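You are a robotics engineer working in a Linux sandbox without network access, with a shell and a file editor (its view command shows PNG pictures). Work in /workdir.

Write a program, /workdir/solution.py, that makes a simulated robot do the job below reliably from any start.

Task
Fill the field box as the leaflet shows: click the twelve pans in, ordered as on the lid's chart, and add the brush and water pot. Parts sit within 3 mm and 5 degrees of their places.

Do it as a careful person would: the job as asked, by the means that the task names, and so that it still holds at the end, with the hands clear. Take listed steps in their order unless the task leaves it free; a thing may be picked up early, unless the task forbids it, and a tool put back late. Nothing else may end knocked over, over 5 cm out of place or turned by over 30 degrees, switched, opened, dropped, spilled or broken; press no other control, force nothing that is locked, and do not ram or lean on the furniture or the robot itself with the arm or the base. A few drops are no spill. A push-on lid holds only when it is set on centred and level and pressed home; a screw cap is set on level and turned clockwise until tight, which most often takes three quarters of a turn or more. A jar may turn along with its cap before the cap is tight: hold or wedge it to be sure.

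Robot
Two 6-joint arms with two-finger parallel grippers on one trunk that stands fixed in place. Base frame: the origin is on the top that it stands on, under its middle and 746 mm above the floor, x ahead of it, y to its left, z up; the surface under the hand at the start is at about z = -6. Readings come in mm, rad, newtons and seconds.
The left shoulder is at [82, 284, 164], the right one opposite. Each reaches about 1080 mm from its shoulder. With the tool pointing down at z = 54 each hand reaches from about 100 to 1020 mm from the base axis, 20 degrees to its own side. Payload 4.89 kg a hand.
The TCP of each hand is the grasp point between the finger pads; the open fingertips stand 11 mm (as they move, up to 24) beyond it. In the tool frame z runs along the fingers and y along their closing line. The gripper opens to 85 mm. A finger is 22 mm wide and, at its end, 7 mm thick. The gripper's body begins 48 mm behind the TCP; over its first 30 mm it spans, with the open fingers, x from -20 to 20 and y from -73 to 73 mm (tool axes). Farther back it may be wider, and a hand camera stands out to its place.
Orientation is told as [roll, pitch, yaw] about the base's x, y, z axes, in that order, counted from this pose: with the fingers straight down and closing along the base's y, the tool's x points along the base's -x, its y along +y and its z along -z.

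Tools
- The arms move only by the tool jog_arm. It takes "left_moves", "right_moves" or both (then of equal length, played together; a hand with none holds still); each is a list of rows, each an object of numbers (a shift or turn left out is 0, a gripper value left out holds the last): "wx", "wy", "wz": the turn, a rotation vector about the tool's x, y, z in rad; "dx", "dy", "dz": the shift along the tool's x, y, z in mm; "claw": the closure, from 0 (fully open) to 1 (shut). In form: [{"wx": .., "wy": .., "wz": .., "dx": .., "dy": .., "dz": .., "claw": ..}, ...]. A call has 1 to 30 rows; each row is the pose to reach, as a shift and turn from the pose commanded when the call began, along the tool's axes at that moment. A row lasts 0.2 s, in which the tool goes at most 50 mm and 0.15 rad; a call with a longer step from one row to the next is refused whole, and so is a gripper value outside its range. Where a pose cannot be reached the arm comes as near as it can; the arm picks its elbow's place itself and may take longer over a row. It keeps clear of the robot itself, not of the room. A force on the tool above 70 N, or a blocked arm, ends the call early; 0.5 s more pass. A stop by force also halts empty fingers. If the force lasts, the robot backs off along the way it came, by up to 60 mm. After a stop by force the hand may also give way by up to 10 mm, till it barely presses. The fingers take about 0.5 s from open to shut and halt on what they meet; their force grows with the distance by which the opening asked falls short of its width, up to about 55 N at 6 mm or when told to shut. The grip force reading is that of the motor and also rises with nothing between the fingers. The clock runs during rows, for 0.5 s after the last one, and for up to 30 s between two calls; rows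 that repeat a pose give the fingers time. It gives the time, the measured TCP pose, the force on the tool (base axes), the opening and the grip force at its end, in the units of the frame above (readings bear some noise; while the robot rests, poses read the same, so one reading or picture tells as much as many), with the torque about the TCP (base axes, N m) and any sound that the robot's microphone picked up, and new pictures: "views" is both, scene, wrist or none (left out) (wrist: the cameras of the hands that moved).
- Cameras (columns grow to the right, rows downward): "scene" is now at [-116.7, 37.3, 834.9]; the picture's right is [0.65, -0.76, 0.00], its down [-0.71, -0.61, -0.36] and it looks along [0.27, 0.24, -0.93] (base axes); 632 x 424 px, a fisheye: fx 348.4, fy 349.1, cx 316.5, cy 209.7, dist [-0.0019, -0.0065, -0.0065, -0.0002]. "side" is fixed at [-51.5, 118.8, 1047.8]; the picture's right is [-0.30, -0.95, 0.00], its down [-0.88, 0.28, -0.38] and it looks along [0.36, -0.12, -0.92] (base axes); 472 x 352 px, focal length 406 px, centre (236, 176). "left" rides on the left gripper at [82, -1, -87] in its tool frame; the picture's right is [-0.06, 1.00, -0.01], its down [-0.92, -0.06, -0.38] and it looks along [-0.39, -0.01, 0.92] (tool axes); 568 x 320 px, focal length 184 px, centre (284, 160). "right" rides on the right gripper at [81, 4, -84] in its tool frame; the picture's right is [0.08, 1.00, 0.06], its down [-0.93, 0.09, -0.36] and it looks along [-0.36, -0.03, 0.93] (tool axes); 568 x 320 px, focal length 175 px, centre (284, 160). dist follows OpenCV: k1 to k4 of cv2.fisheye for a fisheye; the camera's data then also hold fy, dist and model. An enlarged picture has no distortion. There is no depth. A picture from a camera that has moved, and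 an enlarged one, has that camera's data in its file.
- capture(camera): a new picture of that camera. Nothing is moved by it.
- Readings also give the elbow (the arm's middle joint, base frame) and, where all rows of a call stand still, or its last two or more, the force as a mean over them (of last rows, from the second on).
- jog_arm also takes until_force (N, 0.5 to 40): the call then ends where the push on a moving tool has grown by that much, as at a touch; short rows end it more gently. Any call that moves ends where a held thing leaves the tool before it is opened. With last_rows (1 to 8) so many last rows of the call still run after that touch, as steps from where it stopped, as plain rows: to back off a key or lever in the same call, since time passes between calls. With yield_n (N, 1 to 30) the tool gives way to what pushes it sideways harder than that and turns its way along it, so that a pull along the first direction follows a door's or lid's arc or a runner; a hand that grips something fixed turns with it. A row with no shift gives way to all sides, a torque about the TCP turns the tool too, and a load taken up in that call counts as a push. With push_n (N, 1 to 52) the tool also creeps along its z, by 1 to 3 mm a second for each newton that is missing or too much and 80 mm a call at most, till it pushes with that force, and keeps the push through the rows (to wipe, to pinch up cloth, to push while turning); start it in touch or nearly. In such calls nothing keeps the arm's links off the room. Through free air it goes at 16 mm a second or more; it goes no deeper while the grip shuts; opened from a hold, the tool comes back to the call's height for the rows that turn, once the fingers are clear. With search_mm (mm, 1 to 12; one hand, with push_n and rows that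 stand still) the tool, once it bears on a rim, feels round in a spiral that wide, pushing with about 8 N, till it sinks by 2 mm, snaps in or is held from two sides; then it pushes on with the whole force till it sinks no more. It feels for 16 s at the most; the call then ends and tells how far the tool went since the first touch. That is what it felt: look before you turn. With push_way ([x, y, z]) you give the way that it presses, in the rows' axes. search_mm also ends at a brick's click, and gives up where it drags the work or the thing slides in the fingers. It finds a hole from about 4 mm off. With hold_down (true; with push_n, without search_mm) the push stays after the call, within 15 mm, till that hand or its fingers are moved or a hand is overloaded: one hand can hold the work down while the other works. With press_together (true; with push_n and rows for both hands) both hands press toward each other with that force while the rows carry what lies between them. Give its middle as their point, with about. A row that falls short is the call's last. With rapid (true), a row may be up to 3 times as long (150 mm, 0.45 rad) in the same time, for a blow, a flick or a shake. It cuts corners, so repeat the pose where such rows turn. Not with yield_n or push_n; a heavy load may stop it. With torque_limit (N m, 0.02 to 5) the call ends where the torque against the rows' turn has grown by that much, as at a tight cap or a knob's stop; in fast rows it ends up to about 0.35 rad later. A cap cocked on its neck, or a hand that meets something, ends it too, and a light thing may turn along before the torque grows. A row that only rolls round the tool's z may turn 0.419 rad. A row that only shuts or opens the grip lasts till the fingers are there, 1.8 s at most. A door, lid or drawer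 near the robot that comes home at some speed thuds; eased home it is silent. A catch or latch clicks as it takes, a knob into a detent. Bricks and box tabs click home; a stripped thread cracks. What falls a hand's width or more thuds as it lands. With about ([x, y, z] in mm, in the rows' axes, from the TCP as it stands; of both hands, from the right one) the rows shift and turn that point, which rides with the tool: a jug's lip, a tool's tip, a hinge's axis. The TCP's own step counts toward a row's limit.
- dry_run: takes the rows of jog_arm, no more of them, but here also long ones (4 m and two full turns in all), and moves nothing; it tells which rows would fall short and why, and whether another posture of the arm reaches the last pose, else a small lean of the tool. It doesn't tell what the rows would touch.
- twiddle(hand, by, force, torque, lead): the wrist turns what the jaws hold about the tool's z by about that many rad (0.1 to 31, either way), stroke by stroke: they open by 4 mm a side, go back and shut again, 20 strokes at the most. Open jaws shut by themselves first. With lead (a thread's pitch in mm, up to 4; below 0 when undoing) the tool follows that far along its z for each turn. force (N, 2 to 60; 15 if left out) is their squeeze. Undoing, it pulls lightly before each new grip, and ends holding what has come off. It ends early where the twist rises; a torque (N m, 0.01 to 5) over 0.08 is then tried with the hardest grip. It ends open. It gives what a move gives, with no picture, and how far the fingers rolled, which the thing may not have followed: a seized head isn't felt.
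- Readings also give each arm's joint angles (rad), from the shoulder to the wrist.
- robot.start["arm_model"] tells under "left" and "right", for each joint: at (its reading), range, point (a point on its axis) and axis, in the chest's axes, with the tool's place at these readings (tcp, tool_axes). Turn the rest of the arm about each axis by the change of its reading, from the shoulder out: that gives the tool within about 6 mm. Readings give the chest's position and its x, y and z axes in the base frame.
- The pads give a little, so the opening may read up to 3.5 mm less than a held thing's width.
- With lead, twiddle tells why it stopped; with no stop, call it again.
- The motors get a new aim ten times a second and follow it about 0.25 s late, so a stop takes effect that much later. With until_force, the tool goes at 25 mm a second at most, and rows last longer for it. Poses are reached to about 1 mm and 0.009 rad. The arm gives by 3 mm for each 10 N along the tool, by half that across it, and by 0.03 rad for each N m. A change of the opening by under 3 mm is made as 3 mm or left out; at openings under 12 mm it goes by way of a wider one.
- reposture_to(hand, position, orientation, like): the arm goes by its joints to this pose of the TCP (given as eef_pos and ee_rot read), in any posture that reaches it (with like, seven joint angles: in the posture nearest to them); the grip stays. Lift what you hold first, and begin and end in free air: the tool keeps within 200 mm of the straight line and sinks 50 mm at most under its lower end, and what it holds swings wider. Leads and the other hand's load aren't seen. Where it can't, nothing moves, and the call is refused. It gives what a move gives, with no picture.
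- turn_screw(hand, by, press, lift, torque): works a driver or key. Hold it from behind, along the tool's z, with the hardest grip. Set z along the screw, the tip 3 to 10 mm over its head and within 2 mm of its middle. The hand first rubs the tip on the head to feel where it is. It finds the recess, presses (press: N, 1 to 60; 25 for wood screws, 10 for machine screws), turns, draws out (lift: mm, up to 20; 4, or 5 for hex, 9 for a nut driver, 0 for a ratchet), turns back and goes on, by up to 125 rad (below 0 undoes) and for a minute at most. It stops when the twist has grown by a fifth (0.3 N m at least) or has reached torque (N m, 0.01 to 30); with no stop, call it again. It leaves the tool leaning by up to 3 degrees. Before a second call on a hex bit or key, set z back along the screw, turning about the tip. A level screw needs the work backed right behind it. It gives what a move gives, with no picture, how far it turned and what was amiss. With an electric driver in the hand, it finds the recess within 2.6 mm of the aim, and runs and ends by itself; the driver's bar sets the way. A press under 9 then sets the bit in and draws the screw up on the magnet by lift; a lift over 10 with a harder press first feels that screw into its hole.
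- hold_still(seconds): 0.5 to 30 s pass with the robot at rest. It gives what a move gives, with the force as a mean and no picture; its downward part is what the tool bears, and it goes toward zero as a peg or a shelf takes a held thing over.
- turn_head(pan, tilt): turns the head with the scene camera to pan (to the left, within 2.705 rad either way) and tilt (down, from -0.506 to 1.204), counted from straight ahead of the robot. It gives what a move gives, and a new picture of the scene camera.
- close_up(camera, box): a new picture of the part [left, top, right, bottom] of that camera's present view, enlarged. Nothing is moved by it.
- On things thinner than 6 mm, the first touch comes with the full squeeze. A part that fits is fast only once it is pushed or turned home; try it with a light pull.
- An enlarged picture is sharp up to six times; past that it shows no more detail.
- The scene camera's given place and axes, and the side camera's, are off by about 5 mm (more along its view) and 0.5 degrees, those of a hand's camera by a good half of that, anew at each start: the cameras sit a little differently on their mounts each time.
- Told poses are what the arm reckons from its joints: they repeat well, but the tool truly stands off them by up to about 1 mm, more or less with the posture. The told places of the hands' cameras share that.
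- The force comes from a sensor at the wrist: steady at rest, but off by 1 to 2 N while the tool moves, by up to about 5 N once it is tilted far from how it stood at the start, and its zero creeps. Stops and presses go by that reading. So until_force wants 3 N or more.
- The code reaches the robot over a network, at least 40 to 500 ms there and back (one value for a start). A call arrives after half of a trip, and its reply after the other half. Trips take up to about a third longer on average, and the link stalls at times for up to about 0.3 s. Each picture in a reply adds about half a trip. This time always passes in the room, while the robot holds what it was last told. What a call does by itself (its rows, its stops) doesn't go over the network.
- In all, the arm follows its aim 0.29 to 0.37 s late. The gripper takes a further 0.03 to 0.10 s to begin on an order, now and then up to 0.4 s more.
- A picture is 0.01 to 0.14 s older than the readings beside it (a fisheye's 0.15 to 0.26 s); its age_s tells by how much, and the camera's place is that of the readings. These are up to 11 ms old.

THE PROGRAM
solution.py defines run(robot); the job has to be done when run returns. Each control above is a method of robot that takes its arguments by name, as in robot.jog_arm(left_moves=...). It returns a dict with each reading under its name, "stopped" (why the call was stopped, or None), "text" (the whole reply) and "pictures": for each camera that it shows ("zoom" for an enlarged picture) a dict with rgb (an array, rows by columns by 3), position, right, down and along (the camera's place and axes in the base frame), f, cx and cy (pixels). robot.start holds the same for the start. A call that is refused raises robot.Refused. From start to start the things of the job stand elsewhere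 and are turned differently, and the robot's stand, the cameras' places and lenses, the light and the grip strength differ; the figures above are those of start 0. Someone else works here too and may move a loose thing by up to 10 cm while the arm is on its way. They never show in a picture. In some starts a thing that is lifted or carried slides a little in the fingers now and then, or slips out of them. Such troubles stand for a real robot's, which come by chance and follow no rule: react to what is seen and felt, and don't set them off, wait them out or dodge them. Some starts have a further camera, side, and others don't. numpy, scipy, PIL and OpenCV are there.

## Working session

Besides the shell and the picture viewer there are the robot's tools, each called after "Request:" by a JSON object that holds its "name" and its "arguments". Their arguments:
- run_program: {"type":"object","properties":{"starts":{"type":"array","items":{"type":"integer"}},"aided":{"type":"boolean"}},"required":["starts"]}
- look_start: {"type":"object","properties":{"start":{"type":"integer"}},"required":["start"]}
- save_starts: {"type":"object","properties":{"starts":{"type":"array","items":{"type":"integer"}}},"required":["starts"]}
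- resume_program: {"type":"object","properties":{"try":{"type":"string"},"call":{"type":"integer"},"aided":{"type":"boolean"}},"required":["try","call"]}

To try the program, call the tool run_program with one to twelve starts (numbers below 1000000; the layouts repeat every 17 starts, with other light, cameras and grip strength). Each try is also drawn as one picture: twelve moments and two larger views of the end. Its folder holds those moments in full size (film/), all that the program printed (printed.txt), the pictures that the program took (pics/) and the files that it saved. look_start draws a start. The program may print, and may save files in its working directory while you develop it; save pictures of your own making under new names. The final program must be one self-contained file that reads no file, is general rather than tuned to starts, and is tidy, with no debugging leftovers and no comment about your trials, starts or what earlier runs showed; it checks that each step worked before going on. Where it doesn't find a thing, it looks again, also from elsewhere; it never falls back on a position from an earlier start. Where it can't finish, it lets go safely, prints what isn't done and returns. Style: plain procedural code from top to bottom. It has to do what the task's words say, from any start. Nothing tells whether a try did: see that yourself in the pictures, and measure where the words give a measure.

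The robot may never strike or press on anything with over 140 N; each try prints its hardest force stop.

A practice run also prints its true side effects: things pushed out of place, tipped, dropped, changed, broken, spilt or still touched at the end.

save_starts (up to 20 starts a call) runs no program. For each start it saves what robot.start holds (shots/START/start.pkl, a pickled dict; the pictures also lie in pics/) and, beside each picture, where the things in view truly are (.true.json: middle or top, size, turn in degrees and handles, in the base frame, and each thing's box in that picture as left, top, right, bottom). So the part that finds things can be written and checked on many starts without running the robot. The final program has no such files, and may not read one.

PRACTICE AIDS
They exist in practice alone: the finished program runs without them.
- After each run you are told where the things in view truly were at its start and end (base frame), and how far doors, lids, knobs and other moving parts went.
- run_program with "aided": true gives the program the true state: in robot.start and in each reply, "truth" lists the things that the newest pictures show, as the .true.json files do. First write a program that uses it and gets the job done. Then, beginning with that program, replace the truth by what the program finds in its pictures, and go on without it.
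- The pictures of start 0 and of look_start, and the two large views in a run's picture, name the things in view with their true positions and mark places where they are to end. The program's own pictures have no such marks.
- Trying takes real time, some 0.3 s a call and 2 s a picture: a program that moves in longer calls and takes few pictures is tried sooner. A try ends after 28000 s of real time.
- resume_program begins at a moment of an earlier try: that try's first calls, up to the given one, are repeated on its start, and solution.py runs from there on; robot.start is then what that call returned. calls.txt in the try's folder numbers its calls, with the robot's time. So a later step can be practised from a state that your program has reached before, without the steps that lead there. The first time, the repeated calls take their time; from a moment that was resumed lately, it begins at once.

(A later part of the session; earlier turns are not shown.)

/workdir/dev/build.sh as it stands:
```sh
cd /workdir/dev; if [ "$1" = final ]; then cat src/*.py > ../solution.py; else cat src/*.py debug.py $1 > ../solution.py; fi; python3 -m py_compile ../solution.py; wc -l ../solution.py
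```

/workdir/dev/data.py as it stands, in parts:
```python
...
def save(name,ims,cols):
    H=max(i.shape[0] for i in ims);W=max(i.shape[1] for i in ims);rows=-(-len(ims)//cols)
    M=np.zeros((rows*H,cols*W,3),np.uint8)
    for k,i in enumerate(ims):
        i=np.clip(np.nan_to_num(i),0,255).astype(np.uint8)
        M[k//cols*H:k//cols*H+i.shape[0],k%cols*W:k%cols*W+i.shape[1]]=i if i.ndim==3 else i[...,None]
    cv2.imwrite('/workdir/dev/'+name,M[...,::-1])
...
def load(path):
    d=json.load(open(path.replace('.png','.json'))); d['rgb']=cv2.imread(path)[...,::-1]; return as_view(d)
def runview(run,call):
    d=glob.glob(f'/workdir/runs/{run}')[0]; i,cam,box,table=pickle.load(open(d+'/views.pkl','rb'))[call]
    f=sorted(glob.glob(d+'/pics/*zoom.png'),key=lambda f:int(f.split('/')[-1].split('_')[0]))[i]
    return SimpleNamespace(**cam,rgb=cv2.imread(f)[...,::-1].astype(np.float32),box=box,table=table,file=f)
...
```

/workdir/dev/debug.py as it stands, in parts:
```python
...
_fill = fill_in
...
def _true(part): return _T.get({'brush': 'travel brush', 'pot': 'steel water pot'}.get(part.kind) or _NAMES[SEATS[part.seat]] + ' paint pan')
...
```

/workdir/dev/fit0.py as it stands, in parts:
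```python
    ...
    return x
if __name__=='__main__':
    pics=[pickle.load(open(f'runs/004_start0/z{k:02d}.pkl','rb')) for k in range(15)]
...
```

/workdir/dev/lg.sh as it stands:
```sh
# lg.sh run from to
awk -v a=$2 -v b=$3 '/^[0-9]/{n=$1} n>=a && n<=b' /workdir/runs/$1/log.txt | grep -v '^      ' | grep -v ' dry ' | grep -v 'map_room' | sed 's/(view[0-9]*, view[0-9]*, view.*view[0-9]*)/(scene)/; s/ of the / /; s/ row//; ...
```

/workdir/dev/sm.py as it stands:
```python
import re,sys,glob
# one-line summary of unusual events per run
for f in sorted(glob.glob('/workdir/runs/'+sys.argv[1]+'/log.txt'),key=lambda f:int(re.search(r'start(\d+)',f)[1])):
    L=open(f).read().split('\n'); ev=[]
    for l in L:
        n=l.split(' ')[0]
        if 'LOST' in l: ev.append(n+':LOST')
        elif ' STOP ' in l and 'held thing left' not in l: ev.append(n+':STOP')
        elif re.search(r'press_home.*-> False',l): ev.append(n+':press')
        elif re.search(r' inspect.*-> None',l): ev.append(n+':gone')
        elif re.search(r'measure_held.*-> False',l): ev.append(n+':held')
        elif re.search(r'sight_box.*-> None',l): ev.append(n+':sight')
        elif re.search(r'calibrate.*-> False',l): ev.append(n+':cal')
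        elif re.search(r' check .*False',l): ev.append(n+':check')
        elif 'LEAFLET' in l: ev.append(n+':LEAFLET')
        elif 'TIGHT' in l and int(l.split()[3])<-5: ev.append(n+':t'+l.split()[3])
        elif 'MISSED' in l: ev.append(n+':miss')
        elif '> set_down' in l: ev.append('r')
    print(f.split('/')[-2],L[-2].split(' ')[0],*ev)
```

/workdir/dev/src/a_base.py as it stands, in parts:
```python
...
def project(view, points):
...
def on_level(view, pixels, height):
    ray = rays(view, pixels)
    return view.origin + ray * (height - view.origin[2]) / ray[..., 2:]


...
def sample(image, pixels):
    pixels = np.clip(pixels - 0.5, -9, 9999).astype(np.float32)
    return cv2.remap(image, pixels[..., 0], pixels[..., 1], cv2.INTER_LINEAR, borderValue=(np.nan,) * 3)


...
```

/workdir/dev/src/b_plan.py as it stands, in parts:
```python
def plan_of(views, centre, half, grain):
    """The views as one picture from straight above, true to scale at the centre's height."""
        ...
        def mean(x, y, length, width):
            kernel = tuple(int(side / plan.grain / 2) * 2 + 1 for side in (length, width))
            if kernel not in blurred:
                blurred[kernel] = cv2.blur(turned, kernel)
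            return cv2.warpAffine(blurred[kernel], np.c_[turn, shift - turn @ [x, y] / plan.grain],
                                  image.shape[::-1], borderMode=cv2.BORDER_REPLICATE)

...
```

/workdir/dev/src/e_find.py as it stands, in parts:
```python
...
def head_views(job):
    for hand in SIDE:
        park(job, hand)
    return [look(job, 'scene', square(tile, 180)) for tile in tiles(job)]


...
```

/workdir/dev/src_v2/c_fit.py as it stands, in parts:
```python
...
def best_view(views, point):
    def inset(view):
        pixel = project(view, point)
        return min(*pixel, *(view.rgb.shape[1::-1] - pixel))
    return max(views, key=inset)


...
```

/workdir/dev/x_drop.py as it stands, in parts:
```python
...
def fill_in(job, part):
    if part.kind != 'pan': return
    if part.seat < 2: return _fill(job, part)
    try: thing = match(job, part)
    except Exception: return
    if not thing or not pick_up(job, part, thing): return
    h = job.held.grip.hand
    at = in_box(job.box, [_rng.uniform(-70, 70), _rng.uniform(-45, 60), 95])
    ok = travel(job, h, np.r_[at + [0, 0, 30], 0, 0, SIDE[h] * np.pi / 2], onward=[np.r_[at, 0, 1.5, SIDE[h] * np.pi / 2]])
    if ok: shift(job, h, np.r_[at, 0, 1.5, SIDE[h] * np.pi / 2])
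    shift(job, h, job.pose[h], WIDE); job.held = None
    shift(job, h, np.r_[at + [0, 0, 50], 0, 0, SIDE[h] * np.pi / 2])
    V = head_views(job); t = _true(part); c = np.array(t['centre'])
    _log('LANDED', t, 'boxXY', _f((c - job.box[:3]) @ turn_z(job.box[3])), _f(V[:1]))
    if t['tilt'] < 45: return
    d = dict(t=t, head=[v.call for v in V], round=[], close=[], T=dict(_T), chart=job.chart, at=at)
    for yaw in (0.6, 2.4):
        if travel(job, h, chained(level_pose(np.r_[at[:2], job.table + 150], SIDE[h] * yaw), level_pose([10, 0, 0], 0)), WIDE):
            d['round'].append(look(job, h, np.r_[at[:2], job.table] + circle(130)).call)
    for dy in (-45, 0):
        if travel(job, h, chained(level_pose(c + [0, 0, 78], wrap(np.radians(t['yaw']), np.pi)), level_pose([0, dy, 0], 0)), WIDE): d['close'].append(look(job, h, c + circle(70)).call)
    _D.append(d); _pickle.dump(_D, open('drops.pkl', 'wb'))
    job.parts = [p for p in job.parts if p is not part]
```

Request:
{"name": "run_program", "arguments": {"starts": [11], "aided": true}}

```text
start 11: the program crashed; ended at 172 s after 99 calls; force stops 0; side effects: none; picture: runs/027_start11/film.png
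truly, at the start (base frame, mm): field box middle [296.0, -84.0, 1.0], turned -88.0 degrees; travel brush middle [280.0, 295.0, -3.0], turned 178.0 degrees; steel water pot middle [42.0, -159.0, 8.0], turned -167.0 degrees; primrose paint pan middle [345.0, -501.0, -4.0], turned 97.0 degrees; marigold paint pan middle [279.0, 147.0, 2.0], turned 1.0 degrees; vermilion paint pan middle [392.0, -286.0, 2.0], turned 156.0 degrees; magenta paint pan middle [384.0, -338.0, 2.0], turned 28.0 degrees; violet paint pan middle [291.0, -313.0, 2.0], turned -1.0 degrees; cobalt paint pan middle [347.0, -271.0, 2.0], turned 65.0 degrees; turquoise paint pan middle [212.0, 187.0, 2.0], turned 159.0 degrees; leaf green paint pan middle [342.0, 112.0, 2.0], turned 135.0 degrees; buff paint pan middle [440.0, -182.0, -4.0], turned 84.0 degrees; sepia paint pan middle [171.0, -181.0, -4.0], turned 90.0 degrees; slate paint pan middle [360.0, 213.0, 2.0], turned -107.0 degrees; lamp black paint pan middle [457.0, 81.0, -4.0], turned -170.0 degrees; field box leaflet middle [594.0, -100.0, 123.0], turned -93.0 degrees
truly, at the end (base frame, mm): field box middle [296.0, -84.0, 1.0], turned -88.0 degrees; travel brush middle [280.0, 295.0, -3.0], turned 178.0 degrees; steel water pot middle [42.0, -159.0, 8.0], turned -167.0 degrees; primrose paint pan middle [277.0, -110.0, 6.0], turned -75.0 degrees; marigold paint pan middle [279.0, 147.0, 2.0], turned 1.0 degrees; vermilion paint pan middle [392.0, -286.0, 2.0], turned 156.0 degrees; magenta paint pan middle [384.0, -338.0, 2.0], turned 28.0 degrees; violet paint pan middle [291.0, -313.0, 2.0], turned -1.0 degrees; cobalt paint pan middle [347.0, -271.0, 2.0], turned 65.0 degrees; turquoise paint pan middle [212.0, 187.0,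 2.0], turned 159.0 degrees; leaf green paint pan middle [342.0, 112.0, 2.0], turned 135.0 degrees; buff paint pan middle [440.0, -182.0, -4.0], turned 84.0 degrees; sepia paint pan middle [171.0, -181.0, -4.0], turned 90.0 degrees; slate paint pan middle [360.0, 213.0, 2.0], turned -107.0 degrees; lamp black paint pan middle [457.0, 81.0, -4.0], turned -170.0 degrees; field box lid middle [424.0, -54.0, -6.0], turned to 180.0 degrees (shut 0.0, open 180.0)
truly, parts that move: field box lid turns from 0 (shut) to 180 (open) degrees: 180 at the start, 180 to 180 on the way, 180 at the end
Traceback (most recent call last):
  File "solution.py", line 1201, in run
    try: _run(robot)
         ~~~~^^^^^^^
  File "solution.py", line 1118, in run
    fill_in(job, part)
    ~~~~~~~^^^^^^^^^^^
  File "solution.py", line 1253, in fill_in
    if part.seat < 2: return _fill(job, part)
                             ~~~~~^^^^^^^^^^^
  File "solution.py", line 1154, in g
    t = _time.process_time(); r = fn(*a, **k); t = _time.process_time() - t
                                  ~~^^^^^^^^^
  File "solution.py", line 1082, in fill_in
    if pick_up(job, part, search(job, part, outlook)) and put_in(job, part):
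                                                          ~~~~~~^^^^^^^^^^^
  File "solution.py", line 1225, in put_in
    raise KeyError
KeyError
```

```bash
cd /workdir; python3 dev/sm.py '027*'; grep -h 'LANDED\|LOST' runs/027*/log.txt | cut -c1-200
```

```text
027_start11 99 83:sight 83:LOST
83 LOST pan [312.9 -127.6 75.7 0.000 -0.002 0.681] from [345.5 -501.0 0.8 0.000 0.000 1.692] boxXY [69.5 13.0 79.5]
93 LANDED {'name': 'primrose paint pan', 'centre': [277.0, -110.0, 6.0], 'size': [19.0, 30.0, 11.0], 'yaw': -75.0, 'tilt': 173, 'foot_top_z': [-1.0, 13.0]} boxXY [50.6 -22.2 9.8] (view86)
```

```bash
cd /workdir/dev; python3 - <<'E'
s=open('x_drop.py').read()
s=s.replace("    if part.seat < 2: return _fill(job, part)\n","""    if part.seat < 3:
        try: return _fill(job, part)
        except KeyError: return _record(job, part, job.busy or 'left', np.array(_true(part)['centre']) + [20, 30, 0])
""").replace("    V = head_views(job); t","    _record(job, part, h, at)\ndef _record(job, part, h, at):\n    V = head_views(job); t")
open('x_drop.py','w').write(s)
E
sh build.sh x_drop.py
```

```text
1277 ../solution.py
```

Request:
{"name": "run_program", "arguments": {"starts": [11,12,13,14,15,16], "aided": true}}

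```text
start 11: the program ran to its end; ended at 749 s after 571 calls; force stops 0; side effects: field cobalt was dropped, not set down; picture: runs/028_start11/film.png
truly, at the start (base frame, mm): field box middle [296.0, -84.0, 1.0], turned -88.0 degrees; travel brush middle [280.0, 295.0, -3.0], turned 178.0 degrees; steel water pot middle [42.0, -159.0, 8.0], turned -167.0 degrees; primrose paint pan middle [345.0, -501.0, -4.0], turned 97.0 degrees; marigold paint pan middle [279.0, 147.0, 2.0], turned 1.0 degrees; vermilion paint pan middle [392.0, -286.0, 2.0], turned 156.0 degrees; magenta paint pan middle [384.0, -338.0, 2.0], turned 28.0 degrees; violet paint pan middle [291.0, -313.0, 2.0], turned -1.0 degrees; cobalt paint pan middle [347.0, -271.0, 2.0], turned 65.0 degrees; turquoise paint pan middle [212.0, 187.0, 2.0], turned 159.0 degrees; leaf green paint pan middle [342.0, 112.0, 2.0], turned 135.0 degrees; buff paint pan middle [440.0, -182.0, -4.0], turned 84.0 degrees; sepia paint pan middle [171.0, -181.0, -4.0], turned 90.0 degrees; slate paint pan middle [360.0, 213.0, 2.0], turned -107.0 degrees; lamp black paint pan middle [457.0, 81.0, -4.0], turned -170.0 degrees; field box leaflet middle [594.0, -100.0, 123.0], turned -93.0 degrees
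truly, at the end (base frame, mm): field box middle [296.0, -84.0, 1.0], turned -88.0 degrees; travel brush middle [280.0, 295.0, -3.0], turned 178.0 degrees; steel water pot middle [42.0, -159.0, 8.0], turned -167.0 degrees; marigold paint pan middle [324.0, -22.0, 2.0], turned -88.0 degrees; vermilion paint pan middle [391.0, -290.0, 2.0], turned 155.0 degrees; magenta paint pan middle [326.0, -69.0, 2.0], turned 92.0 degrees; violet paint pan middle [337.0, -49.0, 8.0], turned 71.0 degrees; cobalt paint pan middle [321.0, -3.0, 13.0], turned -88.0 degrees; turquoise paint pan middle [286.0, -127.0, 5.0], turned 73.0 degrees; leaf green paint pan middle [136.0, -94.0, -4.0], turned -101.0 degrees; buff paint pan middle [432.0, 80.0, -4.0], turned -131.0 degrees; sepia paint pan middle [169.0, -181.0, -4.0], turned 87.0 degrees; slate paint pan middle [367.0, 215.0, 2.0], turned -108.0 degrees; lamp black paint pan middle [404.0, -27.0, 1.0], turned 111.0 degrees; field box leaflet middle [594.0, -100.0, 123.0], turned -93.0 degrees
truly, parts that move: field box lid turns from 0 (shut) to 180 (open) degrees: 180 at the start, 180 to 180 on the way, 180 at the end
Not in place: pan 1 of the back row, pan 2 of the back row, pan 3 of the back row, pan 5 of the back row, pan 6 of the back row, pan 1 of the front row, pan 2 of the front row, pan 4 of the front row, pan 3 of the front row, pan 5 of the front row, brush, water pot

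start 12: the program ran to its end; ended at 888 s after 773 calls; force stops 0; side effects: none; picture: runs/028_start12/film.png
truly, at the start (base frame, mm): field box middle [252.0, -36.0, 1.0], turned -82.0 degrees; travel brush middle [334.0, 266.0, 6.0], turned 71.0 degrees; steel water pot middle [277.0, -453.0, 7.0], turned -7.0 degrees; primrose paint pan middle [172.0, -261.0, -4.0], turned -145.0 degrees; marigold paint pan middle [334.0, 170.0, 2.0], turned 55.0 degrees; vermilion paint pan middle [298.0, -203.0, 3.0], turned 124.0 degrees; magenta paint pan middle [328.0, -244.0, 3.0], turned -48.0 degrees; violet paint pan middle [59.0, 82.0, -4.0], turned 36.0 degrees; cobalt paint pan middle [276.0, 210.0, 2.0], turned -85.0 degrees; turquoise paint pan middle [112.0, 61.0, -4.0], turned -23.0 degrees; leaf green paint pan middle [387.0, -280.0, 3.0], turned 27.0 degrees; buff paint pan middle [396.0, -124.0, -4.0], turned -93.0 degrees; sepia paint pan middle [270.0, 382.0, -4.0], turned 93.0 degrees; slate paint pan middle [388.0, -215.0, 3.0], turned -169.0 degrees; lamp black paint pan middle [426.0, 201.0, -4.0], turned 96.0 degrees; field box leaflet middle [593.0, -23.0, 124.0], turned -87.0 degrees
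truly, at the end (base frame, mm): 
truly, parts that move: field box lid turns from 0 (shut) to 180 (open) degrees: 180 at the start, 180 to 180 on the way, 180 at the end
Not in place: pan 3 of the back row, pan 5 of the back row, pan 6 of the back row, pan 1 of the front row, pan 2 of the front row, pan 4 of the front row, pan 5 of the front row, brush, water pot

start 13: the program crashed; ended at 592 s after 466 calls; force stops 0; side effects: field turquoise was dropped, not set down; picture: runs/028_start13/film.png
truly, at the start (base frame, mm): field box middle [243.0, -18.0, 9.0], turned -91.0 degrees; travel brush middle [289.0, 414.0, 10.0], turned 65.0 degrees; steel water pot middle [212.0, -320.0, 21.0], turned -75.0 degrees; primrose paint pan middle [482.0, -286.0, 4.0], turned 21.0 degrees; marigold paint pan middle [308.0, 255.0, 10.0], turned -26.0 degrees; vermilion paint pan middle [402.0, -275.0, 10.0], turned -160.0 degrees; magenta paint pan middle [240.0, 296.0, 10.0], turned 147.0 degrees; violet paint pan middle [224.0, 168.0, 10.0], turned -92.0 degrees; cobalt paint pan middle [299.0, 167.0, 10.0], turned -90.0 degrees; turquoise paint pan middle [270.0, -273.0, 10.0], turned -139.0 degrees; leaf green paint pan middle [285.0, -213.0, 10.0], turned -176.0 degrees; buff paint pan middle [360.0, -124.0, 4.0], turned -152.0 degrees; sepia paint pan middle [113.0, 142.0, 4.0], turned 155.0 degrees; slate paint pan middle [367.0, -206.0, 10.0], turned 70.0 degrees; lamp black paint pan middle [343.0, 185.0, 10.0], turned 62.0 degrees; field box leaflet middle [567.0, -31.0, 132.0], turned -93.0 degrees
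truly, at the end (base frame, mm): field box middle [243.0, -17.0, 9.0], turned -91.0 degrees; travel brush middle [290.0, 414.0, 10.0], turned 66.0 degrees; steel water pot middle [212.0, -322.0, 21.0], turned -78.0 degrees; primrose paint pan middle [274.0, 64.0, 10.0], turned 89.0 degrees; marigold paint pan middle [274.0, 41.0, 10.0], turned -92.0 degrees; vermilion paint pan middle [406.0, -275.0, 10.0], turned -150.0 degrees; magenta paint pan middle [273.0, -5.0, 10.0], turned -92.0 degrees; violet paint pan middle [230.0, 180.0, 10.0], turned -79.0 degrees; cobalt paint pan middle [309.0, 170.0, 10.0], turned -89.0 degrees; turquoise paint pan middle [255.0, 84.0, 14.0], turned -91.0 degrees; leaf green paint pan middle [273.0, 14.0, 14.0], turned 86.0 degrees; buff paint pan middle [197.0, 36.0, 12.0], turned 179.0 degrees; sepia paint pan middle [113.0, 142.0, 4.0], turned 155.0 degrees; slate paint pan middle [369.0, -212.0, 10.0], turned 79.0 degrees; lamp black paint pan middle [345.0, 200.0, 10.0], turned 107.0 degrees
truly, parts that move: field box lid turns from 0 (shut) to 180 (open) degrees: 180 at the start, 180 to 180 on the way, 180 at the end
Traceback (most recent call last):
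  File "solution.py", line 1201, in run
    try: _run(robot)
         ~~~~^^^^^^^
  File "solution.py", line 1119, in run
    check(job, job.busy, job.parts)
    ~~~~~^^^^^^^^^^^^^^^^^^^^^^^^^^
  File "solution.py", line 1154, in g
    t = _time.process_time(); r = fn(*a, **k); t = _time.process_time() - t
                                  ~~^^^^^^^^^
  File "solution.py", line 1067, in check
    if not sight_box(job, hand, np.pi * (hand == 'right'), 100, WIDE):
           ~~~~~~~~~^^^^^^^^^^^^^^^^^^^^^^^^^^^^^^^^^^^^^^^^^^^^^^^^^
  File "solution.py", line 1154, in g
    t = _time.process_time(); r = fn(*a, **k); t = _time.process_time() - t
                                  ~~^^^^^^^^^
  File "solution.py", line 766, in sight_box
    stand = chained(middle, level_pose([job.lens[hand].origin[0] - camera_back, 0, height], 0))
                                        ~~~~~~~~^^^^^^
KeyError: None

start 14: the program ran to its end; ended at 921 s after 511 calls; force stops 0; side effects: field turquoise was dropped, not set down; picture: runs/028_start14/film.png
truly, at the start (base frame, mm): field box middle [298.0, -99.0, 7.0], turned -90.0 degrees; travel brush middle [180.0, 263.0, 17.0], turned 147.0 degrees; steel water pot middle [55.0, -163.0, 15.0], turned -177.0 degrees; primrose paint pan middle [464.0, -411.0, 2.0], turned 41.0 degrees; marigold paint pan middle [361.0, 129.0, 9.0], turned 93.0 degrees; vermilion paint pan middle [344.0, 264.0, 9.0], turned -105.0 degrees; magenta paint pan middle [398.0, -342.0, 8.0], turned -18.0 degrees; violet paint pan middle [394.0, 322.0, 2.0], turned -21.0 degrees; cobalt paint pan middle [316.0, 132.0, 9.0], turned 15.0 degrees; turquoise paint pan middle [388.0, -301.0, 8.0], turned 88.0 degrees; leaf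 green paint pan middle [331.0, -367.0, 8.0], turned 104.0 degrees; buff paint pan middle [478.0, -283.0, 2.0], turned 35.0 degrees; sepia paint pan middle [148.0, 66.0, 2.0], turned -106.0 degrees; slate paint pan middle [323.0, -291.0, 8.0], turned -112.0 degrees; lamp black paint pan middle [473.0, 126.0, 2.0], turned 67.0 degrees; field box leaflet middle [625.0, -70.0, 129.0], turned -85.0 degrees
truly, at the end (base frame, mm): field box middle [297.0, -98.0, 7.0], turned -90.0 degrees; travel brush middle [63.0, 202.0, 3.0], turned 120.0 degrees; steel water pot middle [55.0, -163.0, 15.0], turned -177.0 degrees; primrose paint pan middle [328.0, -9.0, 9.0], turned 90.0 degrees; marigold paint pan middle [328.0, -33.0, 9.0], turned 91.0 degrees; vermilion paint pan middle [290.0, -40.0, 10.0], turned -178.0 degrees; magenta paint pan middle [329.0, -83.0, 9.0], turned 90.0 degrees; violet paint pan middle [394.0, 322.0, 2.0], turned -21.0 degrees; cobalt paint pan middle [301.0, 3.0, 15.0], turned -62.0 degrees; turquoise paint pan middle [303.0, -67.0, 15.0], turned 149.0 degrees; leaf green paint pan middle [328.0, -368.0, 8.0], turned 103.0 degrees; buff paint pan middle [483.0, -85.0, 7.0], turned 175.0 degrees; sepia paint pan middle [130.0, 80.0, 7.0], turned -112.0 degrees; slate paint pan middle [351.0, -57.0, 14.0], turned 96.0 degrees; lamp black paint pan middle [270.0, -12.0, 16.0], turned 78.0 degrees
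truly, parts that move: field box lid turns from 0 (shut) to 180 (open) degrees: 180 at the start, 180 to 180 on the way, 180 at the end
Not in place: pan 5 of the back row, pan 6 of the back row, pan 2 of the front row, brush, water pot

start 15: the program crashed; ended at 877 s after 579 calls; force stops 0; side effects: field leaf green was dropped, not set down; picture: runs/028_start15/film.png
truly, at the start (base frame, mm): field box middle [294.0, 56.0, 0.0], turned -92.0 degrees; travel brush middle [335.0, 457.0, -4.0], turned -35.0 degrees; steel water pot middle [441.0, -137.0, 7.0], turned -40.0 degrees; primrose paint pan middle [408.0, -69.0, -4.0], turned -120.0 degrees; marigold paint pan middle [280.0, 337.0, 1.0], turned 123.0 degrees; vermilion paint pan middle [339.0, -182.0, 2.0], turned -170.0 degrees; magenta paint pan middle [280.0, -237.0, 2.0], turned -179.0 degrees; violet paint pan middle [296.0, 253.0, 1.0], turned -135.0 degrees; cobalt paint pan middle [256.0, 393.0, 1.0], turned -153.0 degrees; turquoise paint pan middle [370.0, 273.0, 1.0], turned -150.0 degrees; leaf green paint pan middle [320.0, -229.0, 2.0], turned 98.0 degrees; buff paint pan middle [226.0, -301.0, 2.0], turned 90.0 degrees; sepia paint pan middle [484.0, 248.0, -4.0], turned -100.0 degrees; slate paint pan middle [255.0, -154.0, 2.0], turned -152.0 degrees; lamp black paint pan middle [137.0, 150.0, -4.0], turned 53.0 degrees; field box leaflet middle [617.0, 85.0, 123.0], turned -95.0 degrees
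truly, at the end (base frame, mm): field box middle [295.0, 56.0, 0.0], turned -92.0 degrees; travel brush middle [335.0, 457.0, -4.0], turned -35.0 degrees; steel water pot middle [441.0, -137.0, 7.0], turned -40.0 degrees; primrose paint pan middle [327.0, 138.0, 2.0], turned -92.0 degrees; marigold paint pan middle [326.0, 115.0, 2.0], turned 88.0 degrees; vermilion paint pan middle [250.0, 20.0, 5.0], turned 83.0 degrees; magenta paint pan middle [325.0, 69.0, 2.0], turned -92.0 degrees; violet paint pan middle [351.0, 105.0, 5.0], turned -2.0 degrees; cobalt paint pan middle [337.0, -33.0, -4.0], turned -63.0 degrees; turquoise paint pan middle [311.0, 118.0, 12.0], turned 131.0 degrees; leaf green paint pan middle [314.0, 92.0, 4.0], turned 90.0 degrees; buff paint pan middle [224.0, -294.0, 2.0], turned 95.0 degrees; sepia paint pan middle [334.0, 87.0, 15.0], turned -1.0 degrees; slate paint pan middle [249.0, 100.0, 10.0], turned -2.0 degrees; lamp black paint pan middle [137.0, 149.0, -4.0], turned 57.0 degrees; field box leaflet middle [619.0, 85.0, 123.0], turned -95.0 degrees
truly, parts that move: field box lid turns from 0 (shut) to 180 (open) degrees: 180 at the start, 180 to 180 on the way, 180 at the end
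Traceback (most recent call last):
  File "solution.py", line 1201, in run
    try: _run(robot)
         ~~~~^^^^^^^
  File "solution.py", line 1119, in run
    check(job, job.busy, job.parts)
    ~~~~~^^^^^^^^^^^^^^^^^^^^^^^^^^
  File "solution.py", line 1154, in g
    t = _time.process_time(); r = fn(*a, **k); t = _time.process_time() - t
                                  ~~^^^^^^^^^
  File "solution.py", line 1067, in check
    if not sight_box(job, hand, np.pi * (hand == 'right'), 100, WIDE):
           ~~~~~~~~~^^^^^^^^^^^^^^^^^^^^^^^^^^^^^^^^^^^^^^^^^^^^^^^^^
  File "solution.py", line 1154, in g
    t = _time.process_time(); r = fn(*a, **k); t = _time.process_time() - t
                                  ~~^^^^^^^^^
  File "solution.py", line 766, in sight_box
    stand = chained(middle, level_pose([job.lens[hand].origin[0] - camera_back, 0, height], 0))
                                        ~~~~~~~~^^^^^^
KeyError: None

start 16: the program ran to its end; ended at 1005 s after 708 calls; force stops 0; side effects: none; picture: runs/028_start16/film.png
truly, at the start (base frame, mm): field box middle [294.0, -60.0, 6.0], turned -84.0 degrees; travel brush middle [248.0, 137.0, 12.0], turned -162.0 degrees; steel water pot middle [354.0, -345.0, 20.0], turned 64.0 degrees; primrose paint pan middle [395.0, -152.0, 1.0], turned 44.0 degrees; marigold paint pan middle [288.0, 227.0, 8.0], turned -40.0 degrees; vermilion paint pan middle [407.0, -293.0, 8.0], turned -58.0 degrees; magenta paint pan middle [243.0, 193.0, 8.0], turned -52.0 degrees; violet paint pan middle [361.0, 161.0, 8.0], turned -66.0 degrees; cobalt paint pan middle [331.0, -292.0, 8.0], turned -59.0 degrees; turquoise paint pan middle [405.0, -237.0, 8.0], turned -85.0 degrees; leaf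 green paint pan middle [327.0, -254.0, 8.0], turned -82.0 degrees; buff paint pan middle [504.0, -232.0, 1.0], turned 21.0 degrees; sepia paint pan middle [119.0, -36.0, 1.0], turned 122.0 degrees; slate paint pan middle [285.0, 292.0, 8.0], turned 122.0 degrees; lamp black paint pan middle [283.0, 399.0, 1.0], turned 69.0 degrees; field box leaflet middle [622.0, -3.0, 129.0], turned -87.0 degrees
truly, at the end (base frame, mm): field box middle [294.0, -60.0, 6.0], turned -84.0 degrees; travel brush middle [248.0, 137.0, 12.0], turned -162.0 degrees; steel water pot middle [354.0, -345.0, 20.0], turned 64.0 degrees; primrose paint pan middle [316.0, 31.0, 8.0], turned 96.0 degrees; marigold paint pan middle [296.0, -40.0, 9.0], turned -174.0 degrees; vermilion paint pan middle [407.0, -293.0, 8.0], turned -58.0 degrees; magenta paint pan middle [180.0, -140.0, 1.0], turned 90.0 degrees; violet paint pan middle [361.0, 161.0, 8.0], turned -66.0 degrees; cobalt paint pan middle [331.0, -292.0, 8.0], turned -59.0 degrees; turquoise paint pan middle [405.0, -237.0, 8.0], turned -85.0 degrees; leaf green paint pan middle [327.0, -254.0, 8.0], turned -82.0 degrees; buff paint pan middle [504.0, -232.0, 1.0], turned 21.0 degrees; sepia paint pan middle [119.0, -36.0, 1.0], turned 122.0 degrees; slate paint pan middle [247.0, 251.0, 8.0], turned 123.0 degrees; lamp black paint pan middle [283.0, 399.0, 1.0], turned 69.0 degrees
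truly, parts that move: field box lid turns from 0 (shut) to 180 (open) degrees: 180 at the start, 180 to 180 on the way, 180 at the end
Stopped: the pan 4 of the back row would not go in
Not in place: pan 4 of the back row, pan 3 of the back row, pan 5 of the back row, pan 6 of the back row, pan 1 of the front row, pan 2 of the front row, pan 4 of the front row, pan 3 of the front row, pan 5 of the front row, pan 6 of the front row, brush, water pot
```

```bash
cd /workdir; python3 dev/sm.py '028*'; for r in runs/028*; do echo $r; grep -h 'LANDED' $r/log.txt | sed "s/ LANDED.*'tilt':/ t/; s/'foot_top_z'://; s/(view.*//; s/\.[0-9]//g; s/} boxXY//" | paste -sd'|'; done
```

```text
028_start11 569 76:miss 84:gone r 362:STOP 396:STOP 425:STOP 483:STOP 509:miss 525:STOP 569:check
028_start12 771 r 330:STOP 364:STOP 365:STOP 395:STOP 396:STOP 484:STOP 521:STOP 522:STOP 544:STOP 554:STOP 558:STOP 574:STOP 726:STOP 771:check
028_start13 466 294:STOP 336:STOP 396:STOP
028_start14 509 185:STOP 224:miss 240:STOP 338:STOP 384:STOP 457:LEAFLET 468:STOP 509:check
028_start15 579 206:STOP 388:STOP 406:LEAFLET 523:STOP
028_start16 706 113:LOST 178:press 191:press r 223:press 237:press r 270:press 284:press r 319:press 332:press r 364:press 377:press r 409:press 422:press r 454:press 467:press r 502:press 515:press r 547:press 560:press r 593:press 606:press r 639:press 652:press r 686:press 699:press r
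runs/028_start11
316 t 0,  [-4, 7] [234 88 5] |344 t 30,  [-4, 19] [-8 41 11] |374 t 0,  [7, 18] [-54 27 16] |408 t 15,  [-5, 15] [68 -11 8] |437 t 0,  [-9, 1] [30 -160 -0] |465 t 0,  [-9, 1] [118 -130 -0] |495 t 0,  [-9, 1] [-134 141 -0] |537 t 180,  [-5, 6] [-28 109 4] 
runs/028_start12
308 t 14,  [-4, 14] [60 11 8] |342 t 0,  [-3, 7] [-140 58 5] |373 t 0,  [-3, 7] [-217 51 5] |404 t 0,  [-9, 1] [-91 -126 -0] |432 t 0,  [-2, 8] [290 119 6] |637 t 0,  [-9, 1] [-390 68 -0] |666 t 180,  [-9, 1] [145 126 -0] |708 t 0,  [-2, 8] [215 111 6] |738 t 73,  [90, 111] [86 -34 104] 
runs/028_start13
221 t 0,  [5, 15] [274 168 5] |249 t 0,  [5, 15] [-172 -18 5] |278 t 0,  [5, 15] [-164 60 5] |306 t 133,  [4, 24] [-77 8 9] |348 t 43,  [4, 24] [-7 28 9] |380 t 0,  [-1, 9] [-131 -134 -0] |408 t 25,  [4, 21] [-27 -48 7] |438 t 0,  [5, 15] [216 129 5] |466 t 0,  [5, 15] [-195 96 5] 
runs/028_start14
197 t 90,  [2, 22] [-26 2 9] |252 t 27,  [1, 28] [-76 5 12] |282 t 82,  [2, 29] [-3 5 12] |322 t 0,  [2, 13] [297 28 5] |350 t 90,  [-3, 17] [-151 -166 4] |396 t 180,  [2, 13] [16 185 4] |438 t 160,  [3, 25] [-12 53 11] |480 t 151,  [3, 29] [-58 -26 13] 
runs/028_start15
218 t 175,  [-1, 11] [63 -42 9] |260 t 90,  [-5, 14] [-27 53 9] |329 t 0,  [-10, 1] [112 46 0] |357 t 180,  [7, 17] [-36 17 16] |400 t 27,  [-2, 17] [-7 15 12] |429 t 69,  [1, 28] [-7 38 19] |501 t 0,  [-3, 7] [377 -55 6] |535 t 83,  [-4, 24] [-16 -46 14] |579 t 0,  [-10, 1] [-61 -160 0] 
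runs/028_start16
123 t 164,  [1, 17] [5 5 7] |139 t 164,  [1, 17] [5 5 7] 
```

```bash
cd /workdir; sh dev/lg.sh 028_start11 62 100 170 | grep -v 'fit pan (view[0-9]*, '| head -30; sh dev/lg.sh 028_start11 502 510 170| grep -v 'fit pan (view[0-9]*, ';  sh dev/lg.sh 028_start14 217 225 170| grep -v 'fit pan (view[0-9]*, '; grep -h STOP runs/028*/log.txt | sed 's/.*hand)://' | cut -c1-60 | sort | uniq -c
cd dev; cat > drops.py <<'E'
from data import *
def drops():
    for f in sorted(glob.glob('/workdir/runs/*/drops.pkl')):
        for d in pickle.load(open(f,'rb')):
            if d['t']['centre'][2]<40: yield f.split('/')[-2],SimpleNamespace(**d)
if __name__=='__main__':
    ims=[]
    for run,d in drops():
        c=np.array(d.t['centre']); row=[]
        for v in [best_view([runview(run,k) for k in d.head],c)]+[runview(run,k) for k in d.round[:1]+d.close[-1:]]:
            row.append(plan_of([v],c+[0,0,5],(35,35),0.4).rgb)
        im=np.hstack(row).astype(np.uint8).copy(); cv2.putText(im,f"{len(ims)} {run[4:]} t{d.t['tilt']}",(3,12),0,.45,(255,255,0),1); ims.append(im)
    save('a.png',ims,3)
E
python3 drops.py
```

```text
64 approach grip right w30 yaw -1.43 lean 0 slide 0 sp 10 True 
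69 notice (view69) 1 
69 inspect pan[345.2 -500.6 0.7 0 0 1.688]#0:0.06/0.17 ERR primro [0.2 0.4 -0.5] -0 tilt 0 
71 approach grip right w30 yaw -1.45 lean 0 slide 0 sp 10 True 
73 lower right [345.7 -504.6 19.3 0 0 -1.454] 3 -> -0.32 
74 let_go width 26.7
76 pick_up pan 1 back pan[347.8 -498.3 3.1 0 0 1.707]#0:0.16/0.25 ERR primro [90.8 -23.3 1.9] 3 tilt 0 -> False 
76 MISSED
79 approach grip right w30 yaw 1.69 lean 0 slide 0 sp 10 True 
84 notice (view84) 0
84 inspect None 
84 pick_up pan 1 back pan[345.2 -500.6 0.7 0 0 1.688]#0:0.06/0.17 ERR primro [88.2 -25.6 -0.5] 2 tilt 0 -> False 
95 follow_box (scene) -> True [295.4 -58.7 -3.8 -1.540 1.000] 
95 notice (view88) 15 
503 notice (view503) 1 
503 inspect pan[366.4 215.3 6.1 0 0 1.254]#10:0.01/0.25 ERR slate [-0.6 0.3 -1.1] -0 tilt 0 
505 approach grip left w30 yaw 1.25 lean 0 slide 0 sp 10 True 
507 jog left [367.7, 218.8, 30.8] [-0.5, 0.2, 1.7] 40.5 touch
507 lower left [367.7 219.1 24.7 0 0 1.254] 3 -> 6.12 
507 let_go width 40.5
509 pick_up pan 5 front pan[361.0 211.9 3.2 0 0 1.272]#10:0.03/0.27 ERR slate [-6.0 -3.1 -4.0] 1 tilt 0 -> False 
509 MISSED
218 notice (view218) 1 
218 inspect pan[394.4 322.4 5.9 0 0 2.784]#4:0.04/0.37 ERR violet [0.4 0.4 -1.6] 1 tilt 0 
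220 approach grip left w31 yaw -0.36 lean 0 slide 0 sp 10 True 
222 jog left [398.5, 321.4, 26.3] [-1.0, 0.5, 0.7] 42.0 touch
222 lower left [398.2 321.0 24.1 0 0 -0.358] 3 -> 2.17 
222 let_go width 42.0
224 pick_up pan 5 back pan[395.6 319.0 9.6 0 0 2.777]#4:0.06/0.31 ERR violet [1.6 -3.0 2.1] 0 tilt 0 -> False 
224 MISSED
     29  the arm was blocked (forearm on something outside); the com
      2  the held thing left the tool; the commanded pose is now the
```

View /workdir/dev/a.png

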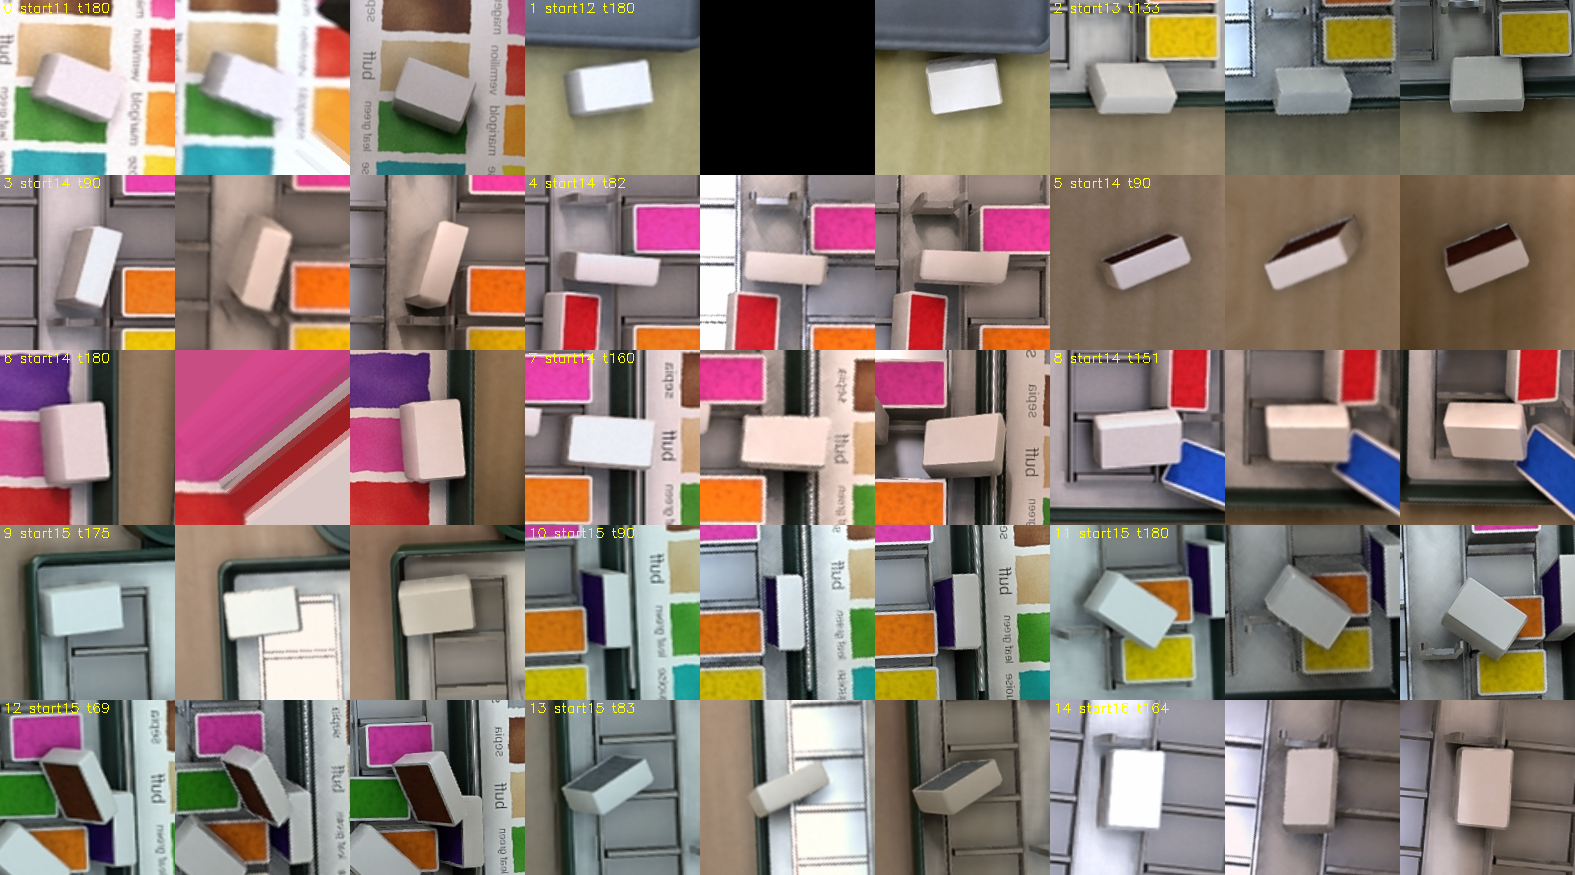

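```bash
cd /workdir/dev; cat > src/c_tumbled.py <<'E'


def edge_map(view, point, blur):
    """The view's edges, faint and strong ones alike: their direction as a doubled angle, and their strength."""
    scale = view.f / np.linalg.norm(view.origin - point)
    image = cv2.GaussianBlur(np.log(view.rgb + 25), (0, 0), max(0.5 * scale, 0.8))
    slope = (cv2.Sobel(image, -1, 1, 0) + 1j * cv2.Sobel(image, -1, 0, 1)) * scale / 8
    nearby = cv2.dilate((abs(slope) ** 2).sum(-1), np.ones((int(scale) * 2 + 3,) * 2))
    edge = (slope ** 2).sum(-1) / (nearby + EPS)
    return cv2.GaussianBlur(np.dstack([edge.real, edge.imag, abs(edge)]), (0, 0), blur * scale) * np.hypot(1, 2 * blur)


def block_points():
    """Points of a cube: on its edges, with their directions, and on its faces."""
    grid = np.array(list(product((-1, -0.6, 0, 0.6, 1), (-1, -0.76, -0.38, 0, 0.38, 0.76, 1), (-1, -0.35, 0.35, 1))))
    outer = abs(grid) == 1
    return grid[outer.sum(1) == 2], 1.0 * ~outer[outer.sum(1) == 2], grid[outer.sum(1) == 1]


def block_scores(view, edges, middles, turns, s):
    """How well each block shows in the view: with edges along its own, and none on its faces."""
    rims, along, faces = block_points()
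    half = s * np.array([9.5, 15, 5.2]) - 0.3
    eye = ((view.origin - middles)[:, None] @ turns)
    eye /= np.linalg.norm(eye, axis=-1, keepdims=True)
    points = np.vstack([rims * half, faces * half, np.eye(3), np.zeros(3)])
    pixels = project(view, middles[:, None] + points @ turns.swapaxes(1, 2))
    values = np.nan_to_num(sample(edges, pixels))
    way = (along @ (pixels[:, -4:-1] - pixels[:, -1:])) @ [1, 1j]
    rim_weights = abs(way) * ((np.trunc(rims) * eye).max(-1) > 0)
    on_rims = -((values[:, :len(rims), :2] @ [1, 1j]) * way.conj() / way).real
    face_weights = np.maximum((np.trunc(faces) * eye).sum(-1) - 0.25, 0)
    return (np.average(np.minimum(on_rims, CAP), 1, rim_weights) - np.average(values[:, len(rims):-4, 2], 1, face_weights))


def fit_blocks(views, seeds, s):
    """Finds blocks of a pan's size, turned any way, by climbing from the seeds; gives middles, axes and scores."""
    random = np.random.default_rng(0)
    middles = np.repeat(seeds, 100, 0) + random.normal(0, 1, (len(seeds) * 100, 3))
    lying = Rotation.from_euler('xy', [[0, 0]] * 4 + [[0, 90]] * 3 + [[90, 0]], degrees=True)
    turns = (Rotation.from_euler('xyz', random.normal(0, [0.25, 0.25, 9], middles.shape))
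             * lying[random.integers(8, size=len(middles))]).as_matrix()
    for blur, keep, rounds in ((1.5, 1500, 0), (1.2, 400, 25), (0.6, 150, 40), (0.3, 150, 60)):
        maps = [edge_map(view, seeds.mean(0), blur) for view in views]

        def rate(middles, turns):
            return np.concatenate([np.mean([block_scores(view, edges, middles[i:i + 3000], turns[i:i + 3000], s)
                                            for view, edges in zip(views, maps)], 0)
                                   for i in range(0, len(middles), 3000)])

        scores = rate(middles, turns)
        for _ in range(rounds):
            steps = random.normal(0, blur, (len(middles), 6)) * random.uniform(0.2, 1.5, (len(middles), 1))
            steps[:, :3] -= ZFIX * (len(views) == 1) * steps[:, :3] * [0, 0, 1]
            tried = middles + steps[:, :3], Rotation.from_rotvec(steps[:, 3:] / 8).as_matrix() @ turns
            new = rate(*tried)
            better = new > scores
            middles[better], turns[better], scores[better] = tried[0][better], tried[1][better], new[better]
        order = np.argsort(-scores)
        cells = np.c_[middles[order, :2] / 8, 3 * abs(turns[order]).reshape(-1, 9)].round()
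        order = order[np.sort(np.unique(cells, axis=0, return_index=True)[1])][:keep]
        middles, turns, scores = middles[order], turns[order], scores[order]
    return middles, turns, scores
EPS=0.001;CAP=0.8;ZFIX=1
E
cat > t.py <<'E'
from drops import *
import time
def wire(im,pl,v,m,R,s,col):
    C=np.array(list(product((-1,1),repeat=3))); eye=(v.origin-m)@R
    P=(on_level(v,project(v,m+(C*s*[9.5,15,5.2])@R.T),pl.points[0,0,2])-pl.points[0,0])[:,:2]/pl.grain
    for i in range(8):
        for j in range(i):
            if abs(C[i]-C[j]).sum()==2 and ((C[i]+C[j])*eye).max()>0: cv2.line(im,tuple(P[i].round().astype(int)),tuple(P[j].round().astype(int)),col,1)
def ortho_err(R,t):
    return round(min(abs(np.degrees(np.arccos(z*R[2,2]))-t['tilt']) for z in (1,-1)))
if __name__=='__main__':
  ims=[]
  for run,d in drops():
    c=np.array(d.t['centre']); V=[runview(run,k) for k in d.close]; s=V[0].box[4]
    seeds=np.r_[c[:2]+[3,-2],V[0].table]+np.array(list(product(range(-12,13,4),range(-12,13,4),(6,11,16,21,26))))
    t0=time.time(); M,T,S=fit_blocks(V,seeds,s)
    other=[k for k in range(len(S)) if np.linalg.norm(M[k]-M[0])>4 or abs(np.diag(T[0].T@T[k])).min()<0.94]
    print(len(ims),run,len(V),d.t['tilt'],(M[0]-c).round(1),ortho_err(T[0],d.t),S[0].round(2),S[other[0]].round(2),round(time.time()-t0,1))
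    row=[]
    for v in V:
        pl=plan_of([v],c+[0,0,5],(30,30),0.35); im=pl.rgb.astype(np.uint8).copy(); wire(im,pl,v,M[0],T[0],s,(0,255,0)); row.append(im)
    ims.append(np.hstack(row))
  save('a.png',ims,4)
E
python3 t.py
```

```text
0 028_start11 2 180 [-0.3 -0.9 -1.8] 23 0.48 0.48 2.0
1 028_start12 2 180 [ 0.   1.6 -0.9] 22 0.54 0.48 1.9
2 028_start13 2 133 [-0.1  0.   1.3] 8 0.46 0.46 2.0
3 028_start14 2 90 [0.9 2.2 7.6] 23 0.26 0.25 1.9
4 028_start14 2 82 [ 4.5  1.3 -2.3] 0 0.26 0.26 1.9
5 028_start14 2 90 [-0.   4.8 -2.5] 24 0.51 0.49 1.9
6 028_start14 2 180 [3.  0.6 2.2] 27 0.53 0.5 1.9
7 028_start14 2 160 [ 0.4 -0.5 -1. ] 8 0.48 0.41 1.9
8 028_start14 2 151 [-4.9  7.2 -4.5] 31 0.41 0.4 1.9
9 028_start15 2 175 [ 0.1 -2.   1.7] 0 0.48 0.43 2.0
10 028_start15 2 90 [3.3 0.  2.6] 30 0.59 0.56 2.0
11 028_start15 2 180 [-0.7  0.9  0.7] 4 0.48 0.45 2.0
12 028_start15 2 69 [-0.9  0.1  0.6] 4 0.49 0.35 2.0
13 028_start15 2 83 [-0.7 -1.   0. ] 0 0.38 0.27 2.0
14 028_start16 2 164 [0.4 0.3 1.3] 13 0.46 0.45 1.9
```

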